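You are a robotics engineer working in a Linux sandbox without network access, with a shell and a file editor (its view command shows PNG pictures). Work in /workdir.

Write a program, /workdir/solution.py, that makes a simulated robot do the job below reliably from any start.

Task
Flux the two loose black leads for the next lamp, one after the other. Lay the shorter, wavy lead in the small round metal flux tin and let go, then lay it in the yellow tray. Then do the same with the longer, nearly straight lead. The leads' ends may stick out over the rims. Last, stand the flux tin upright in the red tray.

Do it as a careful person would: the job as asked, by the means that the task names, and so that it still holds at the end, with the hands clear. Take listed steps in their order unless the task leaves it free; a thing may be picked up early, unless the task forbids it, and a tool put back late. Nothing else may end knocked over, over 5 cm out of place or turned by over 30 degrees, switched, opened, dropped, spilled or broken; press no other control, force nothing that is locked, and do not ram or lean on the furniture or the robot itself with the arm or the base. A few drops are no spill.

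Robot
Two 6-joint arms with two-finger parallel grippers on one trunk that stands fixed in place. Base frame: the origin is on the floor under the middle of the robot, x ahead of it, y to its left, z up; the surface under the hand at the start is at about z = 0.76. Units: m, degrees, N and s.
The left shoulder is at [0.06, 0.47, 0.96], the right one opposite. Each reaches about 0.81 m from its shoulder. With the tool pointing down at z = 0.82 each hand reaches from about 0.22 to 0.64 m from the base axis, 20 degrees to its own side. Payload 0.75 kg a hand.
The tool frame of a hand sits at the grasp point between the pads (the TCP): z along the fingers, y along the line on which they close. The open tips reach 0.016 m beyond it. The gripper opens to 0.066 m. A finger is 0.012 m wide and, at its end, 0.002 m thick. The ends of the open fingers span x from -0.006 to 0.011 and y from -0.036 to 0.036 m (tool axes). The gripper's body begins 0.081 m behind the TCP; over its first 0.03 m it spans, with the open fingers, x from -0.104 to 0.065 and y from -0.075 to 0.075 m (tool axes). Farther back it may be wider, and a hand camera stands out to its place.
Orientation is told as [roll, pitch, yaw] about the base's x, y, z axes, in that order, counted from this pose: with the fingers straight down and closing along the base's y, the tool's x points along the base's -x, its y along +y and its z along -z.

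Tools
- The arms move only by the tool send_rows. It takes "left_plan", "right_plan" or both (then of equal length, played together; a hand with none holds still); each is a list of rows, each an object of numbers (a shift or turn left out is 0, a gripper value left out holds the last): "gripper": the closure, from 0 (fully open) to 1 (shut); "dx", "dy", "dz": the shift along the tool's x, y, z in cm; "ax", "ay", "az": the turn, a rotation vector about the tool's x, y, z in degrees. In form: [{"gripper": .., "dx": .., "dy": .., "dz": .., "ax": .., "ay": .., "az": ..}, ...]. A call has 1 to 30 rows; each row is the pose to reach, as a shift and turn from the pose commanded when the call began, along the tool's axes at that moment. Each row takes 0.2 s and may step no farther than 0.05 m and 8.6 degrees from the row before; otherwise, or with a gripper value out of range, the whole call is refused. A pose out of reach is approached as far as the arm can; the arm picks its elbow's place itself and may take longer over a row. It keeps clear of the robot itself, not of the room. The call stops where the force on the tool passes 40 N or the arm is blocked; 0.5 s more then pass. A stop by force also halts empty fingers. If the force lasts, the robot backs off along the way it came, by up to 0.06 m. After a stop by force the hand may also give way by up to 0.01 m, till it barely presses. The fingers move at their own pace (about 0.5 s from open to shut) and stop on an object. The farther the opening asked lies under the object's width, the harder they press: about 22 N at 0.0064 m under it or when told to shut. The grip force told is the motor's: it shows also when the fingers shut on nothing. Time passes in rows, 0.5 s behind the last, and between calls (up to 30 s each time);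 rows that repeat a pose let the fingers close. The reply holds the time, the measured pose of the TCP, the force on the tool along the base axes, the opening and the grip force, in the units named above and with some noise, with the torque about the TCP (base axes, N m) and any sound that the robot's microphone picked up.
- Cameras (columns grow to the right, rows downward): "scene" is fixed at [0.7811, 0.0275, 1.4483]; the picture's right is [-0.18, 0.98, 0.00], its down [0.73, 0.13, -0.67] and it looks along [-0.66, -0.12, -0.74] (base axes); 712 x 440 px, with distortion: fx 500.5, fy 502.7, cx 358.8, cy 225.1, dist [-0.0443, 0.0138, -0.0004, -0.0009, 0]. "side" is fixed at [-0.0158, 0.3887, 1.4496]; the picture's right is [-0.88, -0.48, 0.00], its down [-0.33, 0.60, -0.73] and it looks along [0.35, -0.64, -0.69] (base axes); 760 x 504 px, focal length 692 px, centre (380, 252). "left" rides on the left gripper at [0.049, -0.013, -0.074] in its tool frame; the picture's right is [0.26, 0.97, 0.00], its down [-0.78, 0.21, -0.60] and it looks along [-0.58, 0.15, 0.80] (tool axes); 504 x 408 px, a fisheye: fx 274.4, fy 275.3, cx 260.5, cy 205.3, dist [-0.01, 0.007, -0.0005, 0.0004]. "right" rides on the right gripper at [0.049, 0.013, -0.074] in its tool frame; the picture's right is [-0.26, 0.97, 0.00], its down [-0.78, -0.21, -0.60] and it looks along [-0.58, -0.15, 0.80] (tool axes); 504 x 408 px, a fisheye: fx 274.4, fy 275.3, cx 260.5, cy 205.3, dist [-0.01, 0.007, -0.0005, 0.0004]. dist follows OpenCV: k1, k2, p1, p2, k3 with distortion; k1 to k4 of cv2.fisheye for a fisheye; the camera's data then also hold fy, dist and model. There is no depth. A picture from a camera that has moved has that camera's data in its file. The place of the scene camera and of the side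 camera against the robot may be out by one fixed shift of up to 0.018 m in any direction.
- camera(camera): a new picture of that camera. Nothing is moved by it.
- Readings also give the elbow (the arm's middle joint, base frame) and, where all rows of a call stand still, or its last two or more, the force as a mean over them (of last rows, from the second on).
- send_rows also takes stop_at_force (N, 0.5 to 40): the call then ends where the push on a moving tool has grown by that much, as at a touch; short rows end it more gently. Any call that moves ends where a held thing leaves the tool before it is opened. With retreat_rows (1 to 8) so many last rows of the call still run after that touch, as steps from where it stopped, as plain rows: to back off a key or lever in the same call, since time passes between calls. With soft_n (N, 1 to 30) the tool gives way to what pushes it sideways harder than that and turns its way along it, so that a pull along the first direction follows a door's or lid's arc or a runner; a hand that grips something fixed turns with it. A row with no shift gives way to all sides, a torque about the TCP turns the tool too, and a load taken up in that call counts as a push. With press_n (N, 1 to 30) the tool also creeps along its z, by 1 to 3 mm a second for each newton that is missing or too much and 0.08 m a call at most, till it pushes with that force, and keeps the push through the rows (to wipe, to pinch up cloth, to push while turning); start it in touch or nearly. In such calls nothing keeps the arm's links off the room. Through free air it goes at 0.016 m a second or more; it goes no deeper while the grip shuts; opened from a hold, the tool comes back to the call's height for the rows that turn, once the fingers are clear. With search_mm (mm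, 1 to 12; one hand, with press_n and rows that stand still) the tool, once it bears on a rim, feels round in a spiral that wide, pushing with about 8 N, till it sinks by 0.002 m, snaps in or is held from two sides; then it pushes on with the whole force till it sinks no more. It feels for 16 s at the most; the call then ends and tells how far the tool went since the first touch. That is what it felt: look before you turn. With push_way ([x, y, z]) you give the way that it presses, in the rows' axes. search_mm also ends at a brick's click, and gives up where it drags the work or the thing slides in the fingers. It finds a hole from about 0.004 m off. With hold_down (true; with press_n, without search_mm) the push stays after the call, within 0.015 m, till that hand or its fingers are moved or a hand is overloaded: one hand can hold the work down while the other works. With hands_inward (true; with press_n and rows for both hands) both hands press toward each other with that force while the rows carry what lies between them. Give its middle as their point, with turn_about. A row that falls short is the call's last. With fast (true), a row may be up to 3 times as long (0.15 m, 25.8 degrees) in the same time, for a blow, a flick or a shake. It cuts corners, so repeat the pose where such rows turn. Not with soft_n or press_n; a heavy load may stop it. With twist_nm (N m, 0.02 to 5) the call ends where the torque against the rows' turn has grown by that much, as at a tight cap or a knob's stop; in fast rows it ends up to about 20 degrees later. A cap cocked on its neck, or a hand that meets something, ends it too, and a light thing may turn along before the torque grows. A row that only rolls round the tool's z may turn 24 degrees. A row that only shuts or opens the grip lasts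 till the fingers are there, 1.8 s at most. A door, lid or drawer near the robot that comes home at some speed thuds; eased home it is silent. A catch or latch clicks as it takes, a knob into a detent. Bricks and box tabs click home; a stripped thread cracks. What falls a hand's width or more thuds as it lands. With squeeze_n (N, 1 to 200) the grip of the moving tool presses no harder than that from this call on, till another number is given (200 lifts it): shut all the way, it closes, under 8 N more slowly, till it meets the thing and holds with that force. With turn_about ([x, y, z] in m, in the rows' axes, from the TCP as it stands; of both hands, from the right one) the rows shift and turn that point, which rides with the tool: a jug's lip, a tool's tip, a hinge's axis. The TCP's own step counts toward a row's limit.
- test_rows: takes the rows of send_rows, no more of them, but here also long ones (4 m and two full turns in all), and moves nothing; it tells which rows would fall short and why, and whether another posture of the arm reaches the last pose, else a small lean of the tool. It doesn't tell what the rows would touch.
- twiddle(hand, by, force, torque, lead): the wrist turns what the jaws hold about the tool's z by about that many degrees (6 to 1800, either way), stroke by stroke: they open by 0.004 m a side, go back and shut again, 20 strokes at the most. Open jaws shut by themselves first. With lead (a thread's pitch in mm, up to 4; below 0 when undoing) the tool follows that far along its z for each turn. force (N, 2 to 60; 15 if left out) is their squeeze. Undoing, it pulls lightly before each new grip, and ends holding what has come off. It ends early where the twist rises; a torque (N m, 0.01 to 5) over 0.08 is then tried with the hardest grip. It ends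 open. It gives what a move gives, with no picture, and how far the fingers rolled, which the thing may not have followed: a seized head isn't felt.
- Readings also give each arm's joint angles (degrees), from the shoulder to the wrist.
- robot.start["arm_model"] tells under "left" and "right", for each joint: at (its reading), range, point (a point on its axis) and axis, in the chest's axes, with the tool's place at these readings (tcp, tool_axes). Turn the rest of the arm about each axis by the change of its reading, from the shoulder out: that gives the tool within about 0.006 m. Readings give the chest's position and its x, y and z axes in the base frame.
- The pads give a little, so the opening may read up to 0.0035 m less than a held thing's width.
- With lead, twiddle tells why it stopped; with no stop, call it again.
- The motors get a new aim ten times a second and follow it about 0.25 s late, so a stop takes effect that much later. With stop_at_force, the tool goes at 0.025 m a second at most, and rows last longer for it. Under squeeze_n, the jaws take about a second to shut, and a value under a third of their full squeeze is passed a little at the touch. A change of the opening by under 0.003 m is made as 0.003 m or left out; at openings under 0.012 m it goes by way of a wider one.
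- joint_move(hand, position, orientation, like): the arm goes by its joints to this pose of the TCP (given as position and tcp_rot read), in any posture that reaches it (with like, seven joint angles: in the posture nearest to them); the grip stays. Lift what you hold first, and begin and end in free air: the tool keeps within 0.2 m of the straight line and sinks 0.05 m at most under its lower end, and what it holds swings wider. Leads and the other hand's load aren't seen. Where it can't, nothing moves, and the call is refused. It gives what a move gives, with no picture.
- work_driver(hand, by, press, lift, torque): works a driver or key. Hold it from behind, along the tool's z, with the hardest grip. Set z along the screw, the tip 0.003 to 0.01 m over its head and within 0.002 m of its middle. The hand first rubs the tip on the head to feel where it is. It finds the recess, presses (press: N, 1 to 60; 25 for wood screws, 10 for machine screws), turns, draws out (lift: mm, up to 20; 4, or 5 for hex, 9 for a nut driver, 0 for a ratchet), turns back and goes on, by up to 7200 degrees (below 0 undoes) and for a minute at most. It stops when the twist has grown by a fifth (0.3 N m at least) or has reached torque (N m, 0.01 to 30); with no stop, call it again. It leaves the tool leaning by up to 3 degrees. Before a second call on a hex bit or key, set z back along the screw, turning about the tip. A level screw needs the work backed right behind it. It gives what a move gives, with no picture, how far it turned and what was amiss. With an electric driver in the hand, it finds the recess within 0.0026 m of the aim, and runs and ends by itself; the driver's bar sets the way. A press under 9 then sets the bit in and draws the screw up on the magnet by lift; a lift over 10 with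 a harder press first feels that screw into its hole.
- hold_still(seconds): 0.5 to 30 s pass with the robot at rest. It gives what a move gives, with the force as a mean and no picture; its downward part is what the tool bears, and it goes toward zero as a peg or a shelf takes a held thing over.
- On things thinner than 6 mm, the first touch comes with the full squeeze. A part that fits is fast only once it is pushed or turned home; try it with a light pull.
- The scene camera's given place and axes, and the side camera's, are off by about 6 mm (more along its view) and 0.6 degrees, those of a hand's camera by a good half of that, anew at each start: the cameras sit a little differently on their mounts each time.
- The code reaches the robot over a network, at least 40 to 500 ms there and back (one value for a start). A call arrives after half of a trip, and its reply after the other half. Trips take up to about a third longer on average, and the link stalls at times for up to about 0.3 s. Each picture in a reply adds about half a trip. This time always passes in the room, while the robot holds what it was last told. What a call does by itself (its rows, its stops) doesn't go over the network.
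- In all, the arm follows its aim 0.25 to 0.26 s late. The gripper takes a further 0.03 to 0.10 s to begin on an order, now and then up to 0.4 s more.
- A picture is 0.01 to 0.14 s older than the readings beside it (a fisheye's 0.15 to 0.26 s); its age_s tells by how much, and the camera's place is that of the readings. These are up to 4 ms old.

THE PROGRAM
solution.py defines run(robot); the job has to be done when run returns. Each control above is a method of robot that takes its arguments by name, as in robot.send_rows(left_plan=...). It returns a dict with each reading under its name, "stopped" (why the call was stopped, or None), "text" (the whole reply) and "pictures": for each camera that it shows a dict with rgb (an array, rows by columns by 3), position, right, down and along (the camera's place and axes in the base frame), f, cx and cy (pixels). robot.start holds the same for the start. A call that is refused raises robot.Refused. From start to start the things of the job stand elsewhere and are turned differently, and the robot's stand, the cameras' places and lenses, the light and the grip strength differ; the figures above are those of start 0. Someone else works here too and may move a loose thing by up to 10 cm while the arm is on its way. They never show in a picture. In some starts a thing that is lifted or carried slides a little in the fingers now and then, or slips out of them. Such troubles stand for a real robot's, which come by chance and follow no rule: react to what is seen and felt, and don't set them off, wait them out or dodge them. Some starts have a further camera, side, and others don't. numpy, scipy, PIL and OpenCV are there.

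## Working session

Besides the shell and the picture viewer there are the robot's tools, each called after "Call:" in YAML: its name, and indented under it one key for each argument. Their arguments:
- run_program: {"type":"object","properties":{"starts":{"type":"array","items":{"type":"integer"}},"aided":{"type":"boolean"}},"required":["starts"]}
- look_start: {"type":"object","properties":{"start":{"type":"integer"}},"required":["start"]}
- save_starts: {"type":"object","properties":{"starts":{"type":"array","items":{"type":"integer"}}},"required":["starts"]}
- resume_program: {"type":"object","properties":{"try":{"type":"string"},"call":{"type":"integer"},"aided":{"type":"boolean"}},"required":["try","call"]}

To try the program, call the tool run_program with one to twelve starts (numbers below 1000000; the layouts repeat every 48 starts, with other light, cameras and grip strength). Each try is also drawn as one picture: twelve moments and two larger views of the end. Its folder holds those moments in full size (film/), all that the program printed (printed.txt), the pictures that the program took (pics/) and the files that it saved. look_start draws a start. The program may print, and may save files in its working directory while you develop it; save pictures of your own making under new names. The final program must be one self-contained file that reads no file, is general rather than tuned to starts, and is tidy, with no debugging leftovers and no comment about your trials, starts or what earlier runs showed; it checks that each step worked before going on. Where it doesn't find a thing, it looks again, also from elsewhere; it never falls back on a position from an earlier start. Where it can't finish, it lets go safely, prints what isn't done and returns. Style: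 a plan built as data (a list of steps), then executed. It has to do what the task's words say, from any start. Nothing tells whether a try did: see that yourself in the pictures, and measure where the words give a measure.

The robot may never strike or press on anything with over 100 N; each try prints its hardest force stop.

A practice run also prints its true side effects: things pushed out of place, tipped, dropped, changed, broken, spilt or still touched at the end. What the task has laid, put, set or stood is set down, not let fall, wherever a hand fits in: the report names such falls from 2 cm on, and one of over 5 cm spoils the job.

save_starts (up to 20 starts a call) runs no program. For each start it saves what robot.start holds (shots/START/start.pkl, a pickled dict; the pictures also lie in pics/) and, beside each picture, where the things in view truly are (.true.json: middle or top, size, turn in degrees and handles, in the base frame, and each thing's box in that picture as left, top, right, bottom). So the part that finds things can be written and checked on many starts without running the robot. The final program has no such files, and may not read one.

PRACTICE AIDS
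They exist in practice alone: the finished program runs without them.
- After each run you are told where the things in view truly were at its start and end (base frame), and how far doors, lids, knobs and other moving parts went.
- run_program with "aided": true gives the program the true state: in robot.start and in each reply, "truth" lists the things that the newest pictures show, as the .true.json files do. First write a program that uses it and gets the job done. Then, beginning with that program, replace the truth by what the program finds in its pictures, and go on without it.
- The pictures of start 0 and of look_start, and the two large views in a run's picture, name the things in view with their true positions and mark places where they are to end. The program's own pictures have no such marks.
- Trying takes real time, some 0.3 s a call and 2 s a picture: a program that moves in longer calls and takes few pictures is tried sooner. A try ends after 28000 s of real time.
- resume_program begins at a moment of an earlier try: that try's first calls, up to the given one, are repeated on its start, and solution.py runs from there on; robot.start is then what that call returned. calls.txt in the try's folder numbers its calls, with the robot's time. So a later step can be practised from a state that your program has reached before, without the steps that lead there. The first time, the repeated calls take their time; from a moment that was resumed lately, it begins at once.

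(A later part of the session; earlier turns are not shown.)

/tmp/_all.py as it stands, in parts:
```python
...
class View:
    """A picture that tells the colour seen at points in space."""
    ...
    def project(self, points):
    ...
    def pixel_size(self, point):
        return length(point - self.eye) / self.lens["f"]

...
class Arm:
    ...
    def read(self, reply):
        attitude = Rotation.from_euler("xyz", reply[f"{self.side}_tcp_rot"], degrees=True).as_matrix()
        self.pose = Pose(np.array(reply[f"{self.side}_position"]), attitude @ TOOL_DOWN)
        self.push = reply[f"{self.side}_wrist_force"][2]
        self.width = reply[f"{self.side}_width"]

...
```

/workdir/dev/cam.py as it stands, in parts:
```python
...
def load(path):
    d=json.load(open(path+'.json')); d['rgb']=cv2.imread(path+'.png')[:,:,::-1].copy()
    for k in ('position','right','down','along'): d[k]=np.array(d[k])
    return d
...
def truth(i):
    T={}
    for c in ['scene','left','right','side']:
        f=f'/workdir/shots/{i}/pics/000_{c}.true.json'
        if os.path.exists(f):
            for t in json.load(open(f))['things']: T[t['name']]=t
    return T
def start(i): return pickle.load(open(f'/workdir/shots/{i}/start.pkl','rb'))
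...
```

```bash
cd /workdir; ls runs/007_start0 runs/007_start0/film | head -120; grep -v "REPLY None" runs/007_start0/log.txt | cut -c1-230 | awk -F'[][ ]+' '$2>=150' | head -70
```

```text
runs/007_start0:
calls.txt
film
film.png
log.txt
pics
printed.txt
solution.py
v01.jpg
v02.jpg
v03.jpg
v04.jpg
v05.jpg
v06.jpg
v07.jpg
v08.jpg
v09.jpg
v10.jpg
v11.jpg
v12.jpg
v13.jpg
v14.jpg
v15.jpg
v16.jpg
v17.jpg
v18.jpg
v19.jpg
v20.jpg
v21.jpg
v22.jpg
v23.jpg
v24.jpg
v25.jpg
v26.jpg
v27.jpg
v28.jpg
v29.jpg
v30.jpg
v31.jpg
v32.jpg
v33.jpg
v34.jpg
v35.jpg
v36.jpg
views.pkl

runs/007_start0/film:
00_0s.png
01_18s.png
02_43s.png
03_60s.png
04_85s.png
05_101s.png
06_133s.png
07_167s.png
08_211s.png
09_249s.png
10_302s.png
11_349s.png
[152 242.9]    move l n=5 err [-0.8 -0.8 -3.2] at (239,-9,866.5) rpy[  0.   0. -45.] q[-70.  48.  61.   0.  71. -25.]
[153 242.9]   v23 examine flux tin q0.59 s1.00 (256,-23,783.0) rpy[ 0.  0. -0.] d[0. 0. 0.] 0.0s TRUE [258. -31. 771.] yaw 143.0 tilt 0 z [0.76, 0.783]
[155 253.3]    move r n=19 err [-0.2 -1.8  2.6] at (241,-40,872.6) rpy[ 0. -0. 45.] q[67. 39. 75. -0. 65. 23.]
[156 253.3]   v24 examine flux tin q0.56 s1.00 (257,-25,782.8) rpy[-0.  0.  0.] d[-0.  0. -0.] 0.1s TRUE [258. -31. 771.] yaw 143.0 tilt 0 z [0.76, 0.783]
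[156 253.3]  take right cost 14.6 (237,1,788.8) rpy[ 0.  0. 45.] open 0.022 grounded False anchor [-22.  22. -11.]
[157 255.8]    move r n=5 err [ 0.7 -1.  -3. ] at (238,-0,825.8) rpy[ 0.  0. 45.] q[69. 50. 66.  0. 64. 24.]
[158 255.8]   v25 follow flux tin q0.73 s0.71 (255,-27,783.0) rpy[ 0. -0.  0.] d[-2. -2.  0.] 0.1s TRUE [258. -31. 771.] yaw 143.0 tilt 0 z [0.76, 0.783]
[165 263.3]    sink 10 touch=False tipz=771.1 798.4/6 795.9/6 793.7/6 791.2/6 790.2/5 788.1/7
[166 264.9]    grip 0.0 -> 0.0047 push 7.9 z 787.8
[167 267.1]    move r n=6 err [-1.  -1.6 -4.5] at (233,-3,825.6) rpy[-0.  0. 45.] q[70. 49. 67. -0. 64. 25.]
[168 270.7]    REPLY stopped in row 13 (right hand): the held thing left the tool; the commanded pose is now the measured one {"right joints allow a turn about the tool's z of": [170.0, -170.0], 'stopped in row 13 (right hand)': '
[168 270.7]  FAILED the right arm was stopped: stopped in row 13 (right hand): the held thing left the tool; the commanded pose is now the measured one
[168 270.7]  lay cost 22.2 (298,18,789.0) rpy[  0.  -0. 100.] open 0.03 thing (330,20,783.0) rpy[ 0.  0. 55.] width 0.0
[170 275.3]    move r n=2 err [-1.4  2.1  6.3] at (297,20,804.3) rpy[ -0.  -1. 100.] q[ 64.  59.  52.   0.  67. -36.]
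[183 288.2]    sink 27 touch=False tipz=759.9 804.3/5 802.6/5 800.4/4 798.2/4 797.2/5 792.9/4 792.5/5 788.9/4 787.4/5 784.5/5 783.2/6 782.1/6 779.1/5 776.9/5
[184 289.8]    grip 0.03 -> 0.03 push 4.9 z 776.5
[187 293.7]    grip 0.03 -> 0.03 push -9.0 z 836.0
[189 296.5]    move r n=3 err [-0.6  2.   2.8] at (329,3,860.7) rpy[ 0. -0. 90.] q[ 60.  55.  49.   0.  76. -30.]
[190 296.5]   v26 examine flux tin q-0.14 s0.88 (391,-10,783.0) rpy[-0.  0. -0.] d[ 61. -32.  12.] 0.1s TRUE [435. -72. 787.] yaw 141.0 tilt 28 z [0.756, 0.818]
[194 306.3]    move r n=13 err [-3.   7.  -2.1] at (468,-452,867.9) rpy[  1.   1. -30.] q[ 2. 30. 91.  2. 59. 31.]
[195 306.3]   v27 examine flux tin q0.25 s0.60 (529,-438,783.0) rpy[-0.  0.  0.] d[40. 32. -0.] 0.1s TRUE [435. -72. 787.] yaw 141.0 tilt 28 z [0.756, 0.818]
[199 315.7]   v28 examine flux tin q0.68 s1.00 (442,-70,783.0) rpy[-0. -0.  0.] d[ 0. -0. -0.] 0.1s TRUE [435. -72. 787.] yaw 141.0 tilt 28 z [0.756, 0.818]
[199 315.7]  take right cost 14.9 (446,-102,789.0) rpy[ 0.  0. -0.] open 0.022 grounded False anchor [ -0. -31. -11.]
[201 318.3]   v29 follow flux tin q0.30 s0.81 (429,-86,783.0) rpy[-0. -0. -0.] d[-13. -15.   0.] 0.0s TRUE [435. -72. 787.] yaw 141.0 tilt 28 z [0.756, 0.818]
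[201 318.3]  FAILED the flux tin isn't where it was
[202 319.8]    grip 0.0222 -> 0.0222 push 4.1 z 826.7
[205 322.9]   v30 examine flux tin q0.59 s1.00 (436,-67,782.9) rpy[ 0.  0. -0.] d[0. 0. 0.] 0.1s TRUE [435. -72. 787.] yaw 141.0 tilt 28 z [0.756, 0.818]
[205 322.9]  take right cost 14.8 (436,-99,788.9) rpy[ 0.  0. -7.] open 0.022 grounded False anchor [ -4. -31. -11.]
[207 325.4]   v31 follow flux tin q0.40 s0.71 (434,-70,782.8) rpy[ 0. -0. -0.] d[-2. -2. -0.] 0.1s TRUE [435. -72. 787.] yaw 141.0 tilt 28 z [0.756, 0.818]
[207 325.4]  FAILED the flux tin isn't where it was
[208 327.0]    grip 0.0222 -> 0.0222 push 5.3 z 829.0
[211 330.0]   v32 examine flux tin q0.57 s1.00 (436,-67,782.9) rpy[ 0.  0. -0.] d[ 0. -0. -0.] 0.0s TRUE [435. -72. 787.] yaw 141.0 tilt 28 z [0.756, 0.818]
[211 330.0]  take right cost 14.8 (436,-99,788.9) rpy[ 0.  0. -7.] open 0.022 grounded False anchor [ -4. -31. -11.]
[213 332.3]   v33 follow flux tin q0.38 s0.69 (434,-69,782.8) rpy[ 0. -0. -0.] d[-2. -2. -0.] 0.1s TRUE [435. -72. 787.] yaw 141.0 tilt 28 z [0.756, 0.818]
[213 332.3]  FAILED the flux tin isn't where it was
[214 333.9]    grip 0.0218 -> 0.0218 push 5.5 z 830.0
[217 336.9]   v34 examine flux tin q0.55 s1.00 (436,-67,782.9) rpy[ 0.  0. -0.] d[ 0. -0. -0.] 0.1s TRUE [435. -72. 787.] yaw 141.0 tilt 28 z [0.756, 0.818]
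[217 336.9]  take right cost 14.8 (435,-99,788.9) rpy[ 0.  0. -7.] open 0.022 grounded False anchor [ -4. -31. -11.]
[218 339.2]    move r n=4 err [-2.4 -0.2 -2.7] at (433,-99,826.2) rpy[ 0.  0. -8.] q[45. 54. 58.  0. 68. 53.]
[219 339.2]   v35 follow flux tin q0.37 s0.71 (427,-87,783.0) rpy[0. 0. 0.] d[ -9. -20.   0.] 0.1s TRUE [435. -72. 787.] yaw 141.0 tilt 28 z [0.756, 0.818]
[219 339.2]  FAILED the flux tin isn't where it was
[220 340.8]    grip 0.0218 -> 0.0218 push 3.7 z 825.8
[223 343.8]   v36 examine flux tin q0.56 s1.00 (436,-67,782.9) rpy[ 1.  0. -0.] d[0. 0. 0.] 0.0s TRUE [435. -72. 787.] yaw 141.0 tilt 28 z [0.756, 0.818]
[223 343.8]  result False
```

```bash
cd /workdir; grep -n "" runs/007_start0/calls.txt | sed -n 160,172p | cut -c1-420; ls runs/007_start0/pics | tail -30; cat runs/007_start0/printed.txt | tail -30 | cut -c1-400; cat shots/0/pics/000_scene.true.json | python -c "
import json,sys
for t in json.load(sys.stdin): print(t)" | cut -c1-400
```

```text
160:160 258.4 s send_rows
161:161 259.4 s send_rows
162:162 260.4 s send_rows
163:163 261.4 s send_rows
164:164 262.3 s send_rows
165:165 263.3 s send_rows
166:166 264.9 s send_rows
167:167 267.1 s send_rows
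168:168 270.7 s send_rows
169:169 273.9 s send_rows
170:170 275.3 s send_rows
171:171 276.3 s send_rows
172:172 277.3 s send_rows
187_right.json
187_right.png
222_right.json
222_right.png
224_scene.json
224_scene.png
225_side.json
225_side.png
227_right.json
227_right.png
229_right.json
229_right.png
231_right.json
231_right.png
234_right.json
234_right.png
238_right.json
238_right.png
240_right.json
240_right.png
244_right.json
244_right.png
246_right.json
246_right.png
251_right.json
251_right.png
253_right.json
253_right.png
257_right.json
257_right.png
Taking the flux tin into the red tray: the flux tin isn't where it was.
Taking the flux tin into the red tray: the right arm was stopped: stopped in row 13 (right hand): the held thing left the tool; the commanded pose is now the measured one.
Taking the flux tin into the red tray: the flux tin isn't where it was.
Taking the flux tin into the red tray: the flux tin isn't where it was.
Taking the flux tin into the red tray: the flux tin isn't where it was.
Taking the flux tin into the red tray: the flux tin isn't where it was.
Not done: the flux tin into the red tray.
calls 224 pics 51 t 348.6 real 617
time_s
things
```

View /workdir/runs/007_start0/film.png

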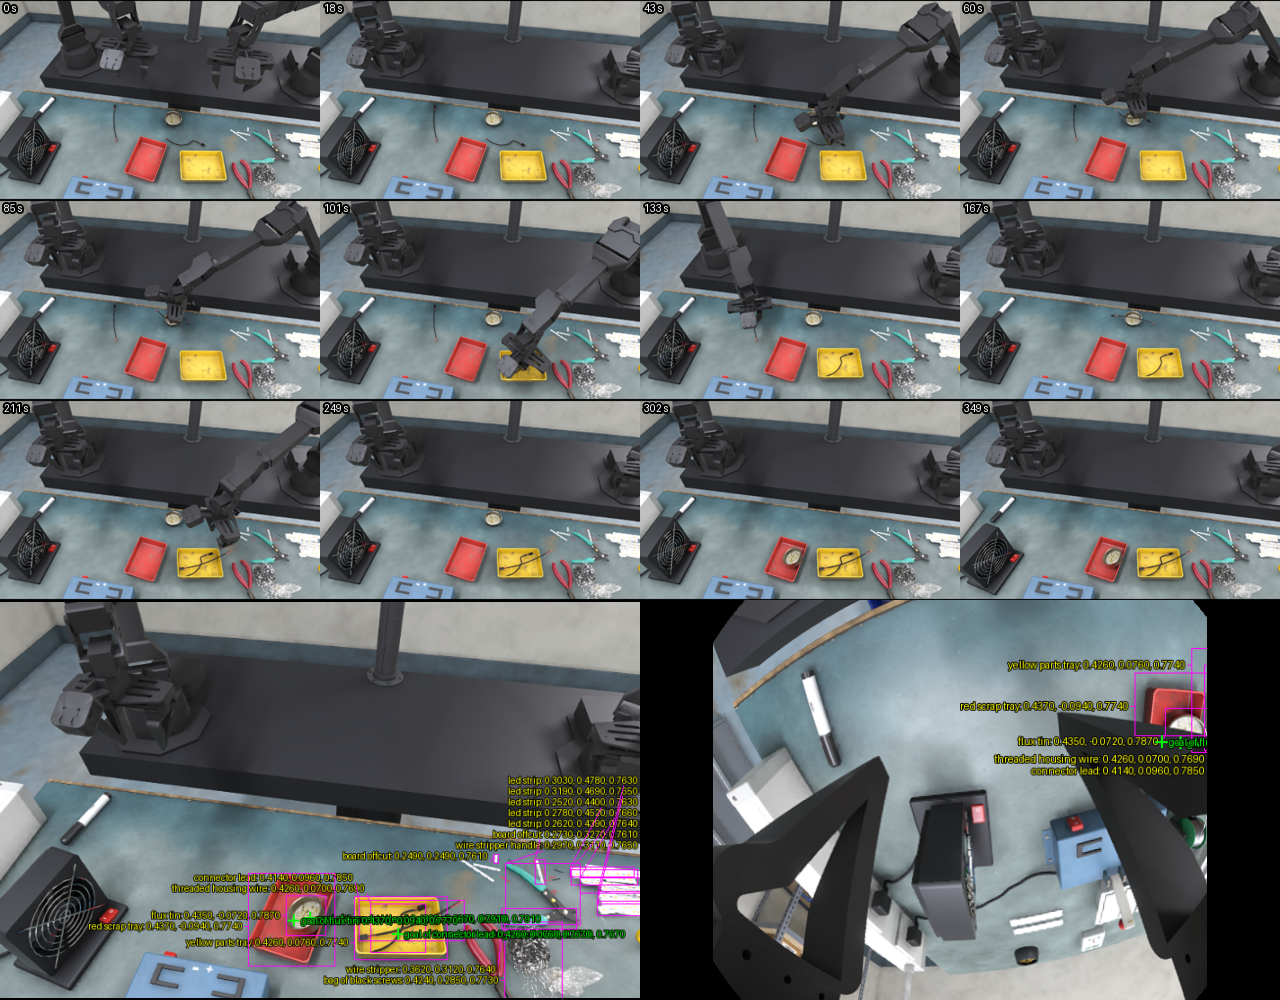

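```bash
cd /workdir; cp solution.py /tmp/sol_dev_backup.py; cat > solution.py <<'EOF'
import numpy as np, cv2
def run(robot):
    def show(tag, cam='right'):
        r = robot.camera(camera=cam)
        t = [x for x in r.get('truth') or [] if x['name']=='flux tin']
        print(tag, r['t'], r['right_position'], r['right_width'], r['right_grip_force'], [(x['centre'], x.get('tilt'), x.get('foot_top_z')) for x in t])
    def go(rows):
        r = robot.send_rows(right_plan=rows)
        print('  ->', r['stopped'], r['right_position'], r['right_width'], [k for k in r if 'sound' in k or 'heard' in k])
        if r['stopped']: print(r['text'])
    show('gripped')
    go([dict(dz=-1.0*i) for i in (1,2,3,4,4,4)])
    show('lifted')
    robot.hold_still(seconds=5)
    show('held')
    # tool yaw 45: base +x = (-0.707, -0.707) in tool x,y
    for k in range(3):
        go([dict(dx=-0.707*2*i, dy=-0.707*2*i) for i in (1,2,3,4,4,4)])
        show('out%d'%k)
        go([dict(dx=0.707*2*i, dy=0.707*2*i, az=0) for i in (1,2,3,4,4,4)])
        show('back%d'%k)
    go([dict(az=5*i) for i in (1,2,3,4,5,6,7,8,8,8)])
    show('turned')
    show('turned','scene')
EOF
```

```text
(no output)
```

Call:
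resume_program:
  try: "007_start0"
  call: 166
  aided: true

```text
start 0: the program crashed; ended at 265 s after 1 calls; force stops 0; side effects: flux tin is still touched; picture: runs/008_start0/film.png
truly, at the start (base frame, m): threaded housing wire middle [0.345, 0.022, 0.765], turned 89.0 degrees; flux tin middle [0.258, -0.031, 0.771], turned 142.0 degrees; yellow parts tray middle [0.433, 0.086, 0.774], turned 99.0 degrees; connector lead middle [0.301, -0.244, 0.762], turned 34.0 degrees; red scrap tray middle [0.437, -0.094, 0.774], turned 171.0 degrees; board offcut middle [0.281, 0.213, 0.761], turned -124.0 degrees; board offcut middle [0.272, 0.231, 0.761], turned -96.0 degrees; long-nose pliers middle [0.474, 0.227, 0.766], turned -90.0 degrees; insulation scrap middle [0.292, 0.262, 0.761], turned -122.0 degrees; long-nose pliers handle middle [0.44, 0.235, 0.766], turned to 0.0 degrees (shut 14.0, open 0.0); board offcut middle [0.249, 0.249, 0.761], turned 173.0 degrees; bag of black screws middle [0.424, 0.285, 0.773]; wire stripper middle [0.362, 0.312, 0.764], turned -88.0 degrees; wire stripper handle middle [0.297, 0.311, 0.765], turned to -0.0 degrees (shut 38.0, open 0.0); tester switch middle [0.542, -0.26, 0.786], turned to -11.0 degrees (shut -11.0, open 11.0); board offcut middle [0.273, 0.327, 0.761], turned -176.0 degrees
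truly, at the end (base frame, m): threaded housing wire middle [0.426, 0.07, 0.769], turned 139.0 degrees; flux tin middle [0.254, -0.029, 0.771], turned 139.0 degrees; yellow parts tray middle [0.426, 0.076, 0.774], turned 99.0 degrees; connector lead middle [0.414, 0.096, 0.785], turned 129.0 degrees; red scrap tray middle [0.437, -0.094, 0.774], turned 171.0 degrees; board offcut middle [0.281, 0.213, 0.761], turned -124.0 degrees; wire stripper handle middle [0.297, 0.311, 0.765], turned to -0.0 degrees (shut 38.0, open 0.0); board offcut middle [0.272, 0.231, 0.761], turned -96.0 degrees; board offcut middle [0.273, 0.327, 0.761], turned -176.0 degrees; wire stripper middle [0.362, 0.312, 0.764], turned -88.0 degrees; soldering iron middle [0.426, 0.55, 0.861], turned 52.0 degrees; board offcut middle [0.249, 0.249, 0.761], turned 173.0 degrees; led strip middle [0.262, 0.439, 0.764], turned -88.0 degrees; led strip middle [0.278, 0.452, 0.766], turned -90.0 degrees; led strip middle [0.252, 0.44, 0.763], turned 94.0 degrees; led strip middle [0.319, 0.469, 0.765], turned 106.0 degrees
truly, parts that move: long-nose pliers handle turns from 14 (shut) to 0 (open) degrees: 0 at the start, 0 to 0 on the way, 0 at the end; wire stripper handle turns from 38 (shut) to 0 (open) degrees: -0 at the start, -0 to -0 on the way, -0 at the end; tester switch turns from -11 (shut) to 11 (open) degrees: -11 at the start, -11 to -11 on the way, -11 at the end; fan rotor turns from 0 (shut) to 360 (open) degrees: 0.1 at the start, 0.1 to 0.1 on the way, 0.1 at the end; fan switch turns from -11 (shut) to 11 (open) degrees: -11 at the start, -11 to -11 on the way, -11 at the end; solder reel turns from 0 (shut) to 360 (open) degrees: -0 at the start, -0 to -0 on the way, -0 at the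 end; tester clamp arm turns from 0 (shut) to 105 (open) degrees: 105 at the start, 105 to 105 on the way, 105 at the end
Traceback (most recent call last):
  File "solution.py", line 11, in run
    show('gripped')
    ~~~~^^^^^^^^^^^
  File "solution.py", line 6, in show
    print(tag, r['t'], r['right_position'], r['right_width'], r['right_grip_force'], [(x['centre'], x.get('tilt'), x.get('foot_top_z')) for x in t])
               ~^^^^^
KeyError: 't'
```

```bash
cd /workdir; python - <<'EOF'
s=open('solution.py').read()
s=s.replace("print(tag, r['t'], r['right_position'], r['right_width'], r['right_grip_force'], [","print(tag, list(r.keys()) if tag=='gripped' else '', [")
open('solution.py','w').write(s)
EOF
```

```text
(no output)
```

Call:
resume_program:
  try: "007_start0"
  call: 166
  aided: true

```text
start 0: the program ran to its end; ended at 287 s after 20 calls; force stops 0; side effects: flux tin is still touched; picture: runs/009_start0/film.png
truly, at the start (base frame, m): threaded housing wire middle [0.345, 0.022, 0.765], turned 89.0 degrees; flux tin middle [0.258, -0.031, 0.771], turned 142.0 degrees; yellow parts tray middle [0.433, 0.086, 0.774], turned 99.0 degrees; connector lead middle [0.301, -0.244, 0.762], turned 34.0 degrees; red scrap tray middle [0.437, -0.094, 0.774], turned 171.0 degrees; board offcut middle [0.281, 0.213, 0.761], turned -124.0 degrees; board offcut middle [0.272, 0.231, 0.761], turned -96.0 degrees; long-nose pliers middle [0.474, 0.227, 0.766], turned -90.0 degrees; insulation scrap middle [0.292, 0.262, 0.761], turned -122.0 degrees; long-nose pliers handle middle [0.44, 0.235, 0.766], turned to 0.0 degrees (shut 14.0, open 0.0); board offcut middle [0.249, 0.249, 0.761], turned 173.0 degrees; bag of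 black screws middle [0.424, 0.285, 0.773]; wire stripper middle [0.362, 0.312, 0.764], turned -88.0 degrees; wire stripper handle middle [0.297, 0.311, 0.765], turned to -0.0 degrees (shut 38.0, open 0.0); tester switch middle [0.542, -0.26, 0.786], turned to -11.0 degrees (shut -11.0, open 11.0); board offcut middle [0.273, 0.327, 0.761], turned -176.0 degrees
truly, at the end (base frame, m): threaded housing wire middle [0.426, 0.07, 0.769], turned 139.0 degrees; flux tin middle [0.233, -0.041, 0.787], turned 102.0 degrees; yellow parts tray middle [0.426, 0.076, 0.774], turned 99.0 degrees; connector lead middle [0.414, 0.096, 0.785], turned 129.0 degrees; red scrap tray middle [0.437, -0.094, 0.774], turned 171.0 degrees; board offcut middle [0.281, 0.213, 0.761], turned -124.0 degrees; wire stripper handle middle [0.297, 0.311, 0.765], turned to -0.0 degrees (shut 38.0, open 0.0); board offcut middle [0.273, 0.327, 0.761], turned -176.0 degrees; board offcut middle [0.272, 0.231, 0.761], turned -96.0 degrees; soldering iron middle [0.426, 0.55, 0.861], turned 52.0 degrees; wire stripper middle [0.362, 0.312, 0.764], turned -88.0 degrees; led strip middle [0.262, 0.439, 0.764], turned -88.0 degrees; led strip middle [0.278, 0.452, 0.766], turned -90.0 degrees; led strip middle [0.252, 0.44, 0.763], turned 94.0 degrees; board offcut middle [0.249, 0.249, 0.761], turned 173.0 degrees; led strip middle [0.319, 0.469, 0.765], turned 106.0 degrees
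truly, parts that move: long-nose pliers handle turns from 14 (shut) to 0 (open) degrees: 0 at the start, 0 to 0 on the way, 0 at the end; wire stripper handle turns from 38 (shut) to 0 (open) degrees: -0 at the start, -0 to -0 on the way, -0 at the end; tester switch turns from -11 (shut) to 11 (open) degrees: -11 at the start, -11 to -11 on the way, -11 at the end
gripped ['stopped', 'text', 'taken', 'truth', 'pictures'] [([0.254, -0.029, 0.771], 0, [0.76, 0.783])]
  -> None [0.2301, -0.0117, 0.802] 0.0031 []
lifted  [([0.249, -0.038, 0.782], 10, [0.764, 0.799])]
held  [([0.25, -0.036, 0.784], 10, [0.767, 0.801])]
  -> None [0.31, -0.0042, 0.8221] 0.0031 []
out0  [([0.329, -0.03, 0.8], 11, [0.782, 0.819])]
  -> None [0.2321, -0.0084, 0.8051] 0.0031 []
back0  [([0.251, -0.035, 0.784], 10, [0.767, 0.802])]
  -> None [0.3095, -0.0027, 0.823] 0.0031 []
out1  [([0.328, -0.028, 0.802], 11, [0.783, 0.82])]
  -> None [0.232, -0.0086, 0.8056] 0.0031 []
back1  [([0.251, -0.035, 0.785], 10, [0.767, 0.802])]
  -> None [0.3108, -0.0039, 0.8226] 0.0031 []
out2  [([0.329, -0.029, 0.801], 11, [0.782, 0.82])]
  -> None [0.2326, -0.0079, 0.8066] 0.0031 []
back2  [([0.252, -0.034, 0.786], 10, [0.768, 0.803])]
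  -> None [0.2317, -0.0079, 0.8069] 0.0031 []
turned  [([0.233, -0.041, 0.787], 8, [0.77, 0.804])]
turned  [([0.233, -0.041, 0.787], 8, [0.77, 0.804])]
```

```bash
cd /workdir; ls runs/009_start0/pics; python - <<'EOF'
import cv2,glob,numpy as np
fs=sorted(glob.glob('runs/009_start0/pics/*_right.png'))
ims=[cv2.imread(f) for f in (fs[0],fs[1],fs[3],fs[-1])]
m=np.vstack([np.hstack(ims[:2]),np.hstack(ims[2:])])
cv2.imwrite('dev/m.png',cv2.resize(m,None,fx=1.3,fy=1.3,interpolation=cv2.INTER_CUBIC))
EOF
```

```text
199_right.json
199_right.png
201_right.json
201_right.png
203_right.json
203_right.png
205_right.json
205_right.png
207_right.json
207_right.png
210_right.json
210_right.png
212_right.json
212_right.png
214_right.json
214_right.png
216_right.json
216_right.png
218_right.json
218_right.png
219_scene.json
219_scene.png
```

View /workdir/dev/m.png

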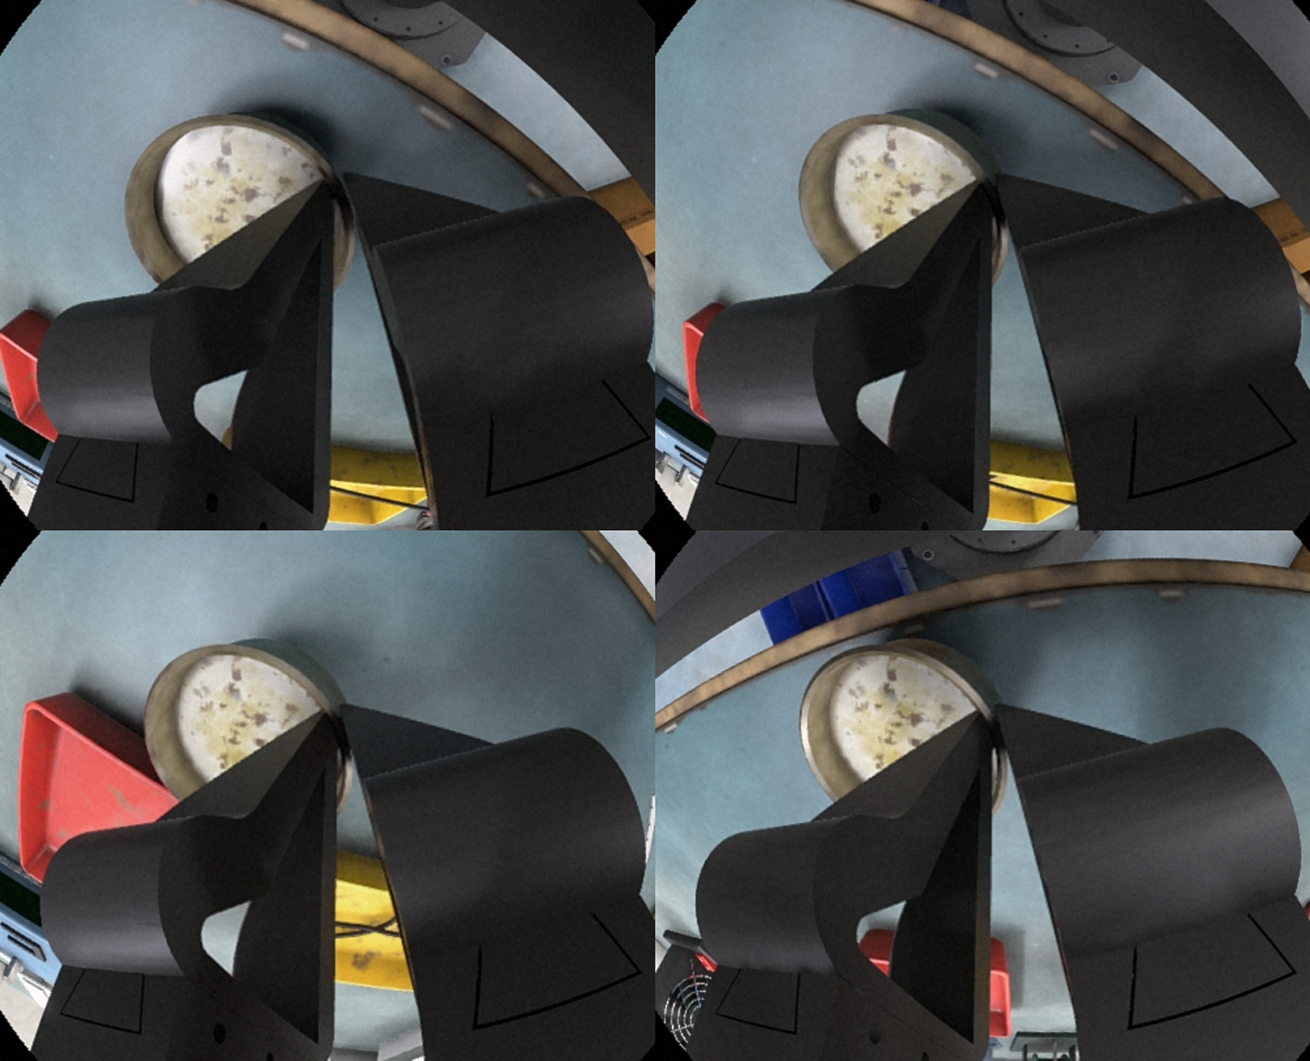

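```bash
cd /workdir; cp /tmp/sol_dev_backup.py solution.py; cat dev/mont.py; cat dev/t1.py; cat > dev/tincrops.py <<'EOF'
from lib import *
import json,pickle
ims=[]
for s in range(34):
    st=pickle.load(open(f'/workdir/shots/{s}/start.pkl','rb'))
    for cam in ('left','right'):
        tr=json.load(open(f'/workdir/shots/{s}/pics/000_{cam}.true.json'))['things']
        t=[x for x in tr if x['name']=='flux tin']
        if not t: continue
        v=View(st['pictures'][cam]); c=np.array(t[0].get('centre') or t[0]['middle']); u=v.project(c[None])[0]
        r=int(0.055/v.pixel_size(c))
        im=cv2.getRectSubPix(np.asarray(v.lens['rgb'])[:,:,::-1].copy(),(2*r,2*r),(float(u[0]),float(u[1])))
        im=cv2.resize(im,(130,130),interpolation=cv2.INTER_CUBIC); cv2.putText(im,f'{s}{cam[0]}',(2,12),0,0.4,(0,255,255),1); ims.append(im)
while len(ims)%10: ims.append(ims[0]*0)
cv2.imwrite('/workdir/dev/m.png',np.vstack([np.hstack(ims[i:i+10]) for i in range(0,len(ims),10)]))
EOF
cd dev; python tincrops.py
```

```text
import sys, cv2, numpy as np
def mont(imgs, cols, out, scale=1.0, labels=None):
    ims=[]
    for i,im in enumerate(imgs):
        if isinstance(im,str): im=cv2.imread(im)
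        if scale!=1: im=cv2.resize(im,None,fx=scale,fy=scale,interpolation=cv2.INTER_AREA if scale<1 else cv2.INTER_CUBIC)
        im=im.copy()
        if labels: cv2.putText(im,str(labels[i]),(4,16),0,0.55,(0,255,255),2)
        ims.append(im)
    h=max(i.shape[0] for i in ims); w=max(i.shape[1] for i in ims)
    rows=(len(ims)+cols-1)//cols
    M=np.zeros((rows*h,cols*w,3),np.uint8)
    for k,im in enumerate(ims):
        r,c=divmod(k,cols); M[r*h:r*h+im.shape[0],c*w:c*w+im.shape[1]]=im
    cv2.imwrite(out,M)
from lib import *
import time,pickle
cams=sys.argv[1].split(',')
res=[]
for i in range(int(sys.argv[2]),int(sys.argv[3])):
    s=C.start(i); T=C.truth(i)
    for cam in cams:
        if cam not in s['pictures']: continue
        v=View(s['pictures'][cam]); line=f'{i:2d} {cam:5s}'
        for n,th in things().items():
            t0=time.time(); r=th.find([v],WORK_AREA); dt=time.time()-t0
            e=(r.pose.p[:2]-T[n]['centre'][:2])*1000 if n in T else np.array([999,999])
            ye=wrap(heading(r.pose.R[:,0])-T[n]['yaw']-YOFF[n],180 if 'tray' in n else 360) if n in T and n!='flux tin' else 0
            line+=f' | {e[0]:4.0f} {e[1]:4.0f} {ye:4.0f} q{r.quality:.2f} s{r.seen:.1f}'
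            res.append((i,cam,n,r.pose.p,r.pose.R,r.quality,r.seen,e,ye,dt))
        print(line,flush=True)
pickle.dump(res,open(f'/tmp/t1_{sys.argv[1]}_{sys.argv[2]}.pkl','wb'))
for n in things(): print(n,np.mean([r[-1] for r in res if r[2]==n]))
```

View /workdir/dev/m.png

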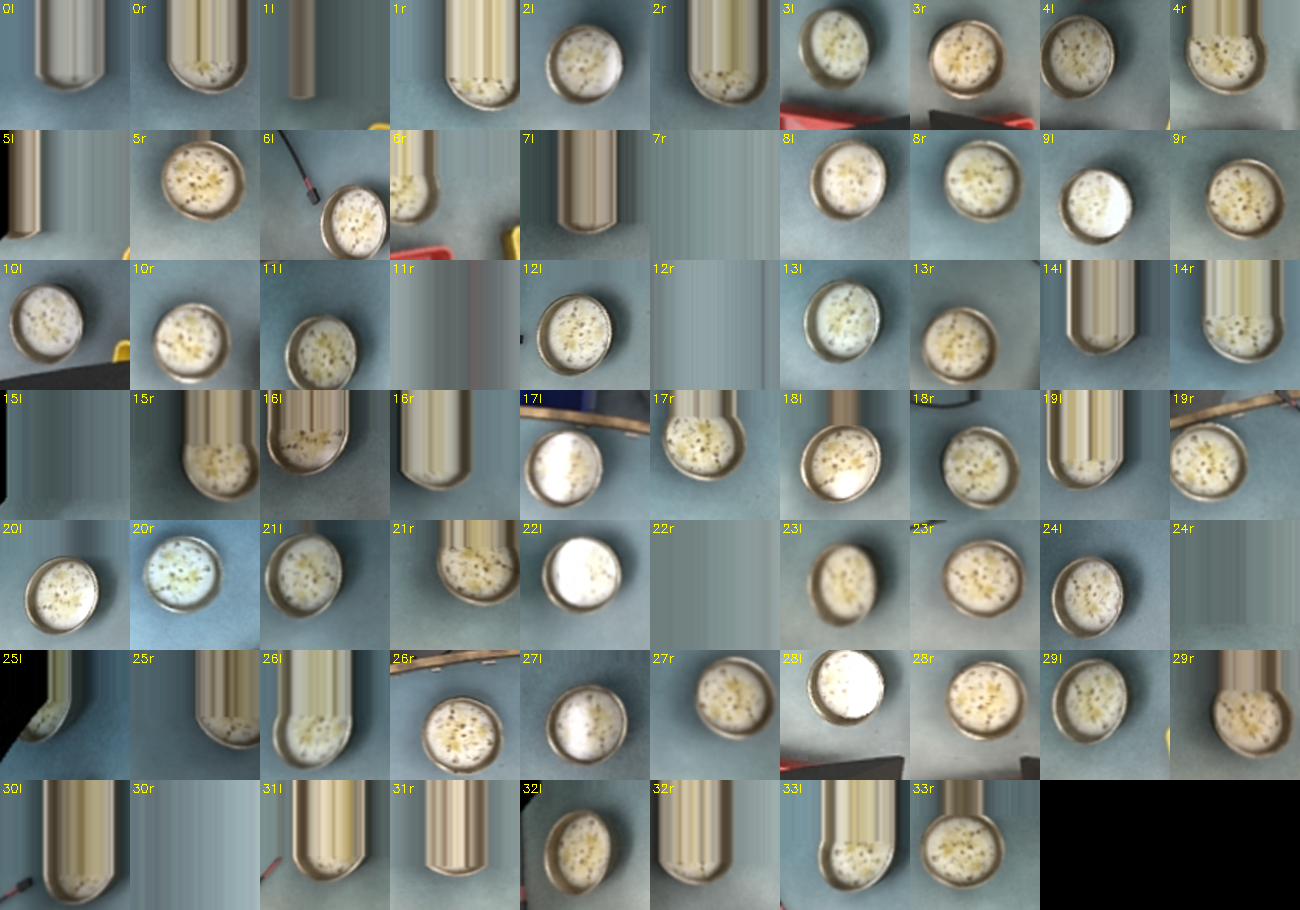

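```bash
cd /workdir/dev; cat cam.py | head -50; python - <<'EOF'
from lib import *
import collections
D=collections.defaultdict(list)
for s in range(34):
    for n,t in C.truth(s).items(): D[n].append(t)
for n,ts in D.items():
    c=np.array([t['centre'] for t in ts if 'centre' in t])
    if not len(c): continue
    t=ts[0]
    top=max((x.get('foot_top_z') or [0,0])[1] for x in ts)
    print(f"{n:28s} n={len(ts):2d} x {c[:,0].min():.3f} {c[:,0].max():.3f} y {c[:,1].min():.3f} {c[:,1].max():.3f} top {top:.3f} size {t.get('size')} yaw {[round(x.get('yaw') or 0) for x in ts[:5]]}")
EOF
```

```text
import json, cv2, numpy as np, pickle, os
from scipy.spatial.transform import Rotation as Rot
def load(path):
    d=json.load(open(path+'.json')); d['rgb']=cv2.imread(path+'.png')[:,:,::-1].copy()
    for k in ('position','right','down','along'): d[k]=np.array(d[k])
    return d
def axes(c):
    A=np.array([c['right'],c['down'],c['along']],float); u,_,v=np.linalg.svd(A); return u@v
def proj(c,P,A=None,o=None):
    A=axes(c) if A is None else A; o=c['position'] if o is None else o
    q=(np.asarray(P,float)-o)@A.T
    x,y,z=q[...,0],q[...,1],q[...,2]
    k=c.get('dist',[0]*5)
    if c.get('model')=='fisheye':
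        r=np.hypot(x,y)+1e-12; t=np.arctan2(r,z); t2=t*t
        s=t*(1+t2*(k[0]+t2*(k[1]+t2*(k[2]+t2*k[3]))))/r; u,v=x*s,y*s
    else:
        x=x/z;y=y/z;r2=x*x+y*y; s=1+r2*(k[0]+r2*(k[1]+r2*k[4]))
        u=x*s+2*k[2]*x*y+k[3]*(r2+2*x*x); v=y*s+k[2]*(r2+2*y*y)+2*k[3]*x*y
    return np.stack([u*c['f']+c['cx'],v*c.get('fy',c['f'])+c['cy']],-1)
def rect(c,z,x0=0.15,x1=0.62,y0=-0.48,y1=0.3,res=0.001,A=None,o=None):
    X,Y=np.meshgrid(np.arange(x0,x1,res),np.arange(y0,y1,res),indexing='ij')
    uv=proj(c,np.stack([X,Y,0*X+z],-1),A,o).astype(np.float32)
    return cv2.remap(c['rgb'],uv[...,0],uv[...,1],cv2.INTER_CUBIC)
def truth(i):
    T={}
    for c in ['scene','left','right','side']:
        f=f'/workdir/shots/{i}/pics/000_{c}.true.json'
        if os.path.exists(f):
            for t in json.load(open(f))['things']: T[t['name']]=t
    return T
def start(i): return pickle.load(open(f'/workdir/shots/{i}/start.pkl','rb'))
def draw_truth(im,T,x0=0.15,y0=-0.48,res=0.001):
    f=lambda p:(int(round((p[1]-y0)/res)),int(round((p[0]-x0)/res)))
    for n,t in T.items():
        if 'tray' in n:
            a=np.radians(t['yaw']); u=np.array([np.cos(a),np.sin(a)]); v=np.array([-u[1],u[0]])
            pts=[f(np.array(t['centre'][:2])+u*.07*i+v*.05*j) for i,j in((1,1),(1,-1),(-1,-1),(-1,1))]
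            cv2.polylines(im,[np.array(pts)],True,(0,255,0),1)
        if n=='flux tin': cv2.circle(im,f(t['centre']),int(.0325/res),(0,255,0),1)
        if n in('connector lead','threaded housing wire'): cv2.drawMarker(im,f(t['centre']),(0,255,0),cv2.MARKER_CROSS,8)
threaded housing wire        n=34 x 0.213 0.369 y -0.057 0.178 top 0.772 size [0.135, 0.017, 0.053] yaw [89, -51, 117, 144, 129]
flux tin                     n=34 x 0.234 0.402 y -0.201 -0.013 top 0.783 size [0.065, 0.065, 0.023] yaw [142, -27, -84, 105, 166]
yellow parts tray            n=34 x 0.357 0.515 y 0.023 0.107 top 0.788 size [0.14, 0.1, 0.028] yaw [99, -91, -4, 172, 171]
connector lead               n=34 x 0.231 0.455 y -0.343 -0.151 top 0.765 size [0.177, 0.048, 0.007] yaw [34, 94, -127, -127, 128]
red scrap tray               n=34 x 0.434 0.510 y -0.260 -0.043 top 0.788 size [0.14, 0.1, 0.028] yaw [171, -90, -90, -90, -90]
board offcut                 n=34 x 0.249 0.323 y 0.199 0.327 top 0.762 size [0.069, 0.005, 0.001] yaw [-176, -176, 173, -176, -176]
long-nose pliers             n=32 x 0.474 0.524 y 0.177 0.227 top 0.772 size [0.084, 0.15, 0.012] yaw [-90, -90, -90, -90, -90]
insulation scrap             n=20 x 0.245 0.342 y 0.212 0.333 top 0.762 size [0.02, 0.002, 0.002] yaw [-122, -144, -122, -144, -122]
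long-nose pliers handle      n=33 x 0.440 0.490 y 0.185 0.235 top 0.000 size None yaw [0, 0, 0, 0, 0]
bag of black screws          n=27 x 0.424 0.474 y 0.235 0.285 top 0.000 size None yaw [0, 0, 0, 0, 0]
wire stripper                n=30 x 0.362 0.412 y 0.262 0.312 top 0.768 size [0.13, 0.048, 0.008] yaw [-88, -88, -88, -88, -88]
wire stripper handle         n=30 x 0.297 0.347 y 0.261 0.311 top 0.000 size None yaw [0, 0, 0, 0, 0]
tester switch                n=18 x 0.542 0.592 y -0.310 -0.260 top 0.000 size None yaw [0, 0, 0, 0, 0]
tester clamp arm             n= 6 x 0.674 0.724 y -0.250 -0.200 top 0.000 size None yaw [0, 0, 0, 0, 0]
fan rotor                    n= 7 x 0.500 0.550 y -0.510 -0.460 top 0.000 size None yaw [0, 0, 0, 0, 0]
fan switch                   n= 8 x 0.454 0.504 y -0.470 -0.420 top 0.000 size None yaw [0, 0, 0, 0, 0]
fume extractor fan           n= 5 x 0.500 0.550 y -0.510 -0.460 top 0.914 size [0.11, 0.15, 0.154] yaw [-90, -90, -90, -90, -90]
bag of nylon washers         n= 7 x 0.469 0.519 y 0.276 0.326 top 0.000 size None yaw [0, 0, 0, 0, 0]
insulating tape roll         n= 2 x 0.578 0.578 y 0.261 0.311 top 0.777 size [0.033, 0.033, 0.017] yaw [-90, -90]
solder reel                  n= 2 x 0.630 0.680 y -0.080 -0.030 top 0.000 size None yaw [0, 0]
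solder spool holder          n= 1 x 0.657 0.657 y -0.074 -0.074 top 0.831 size [0.085, 0.123, 0.071] yaw [-105]
```

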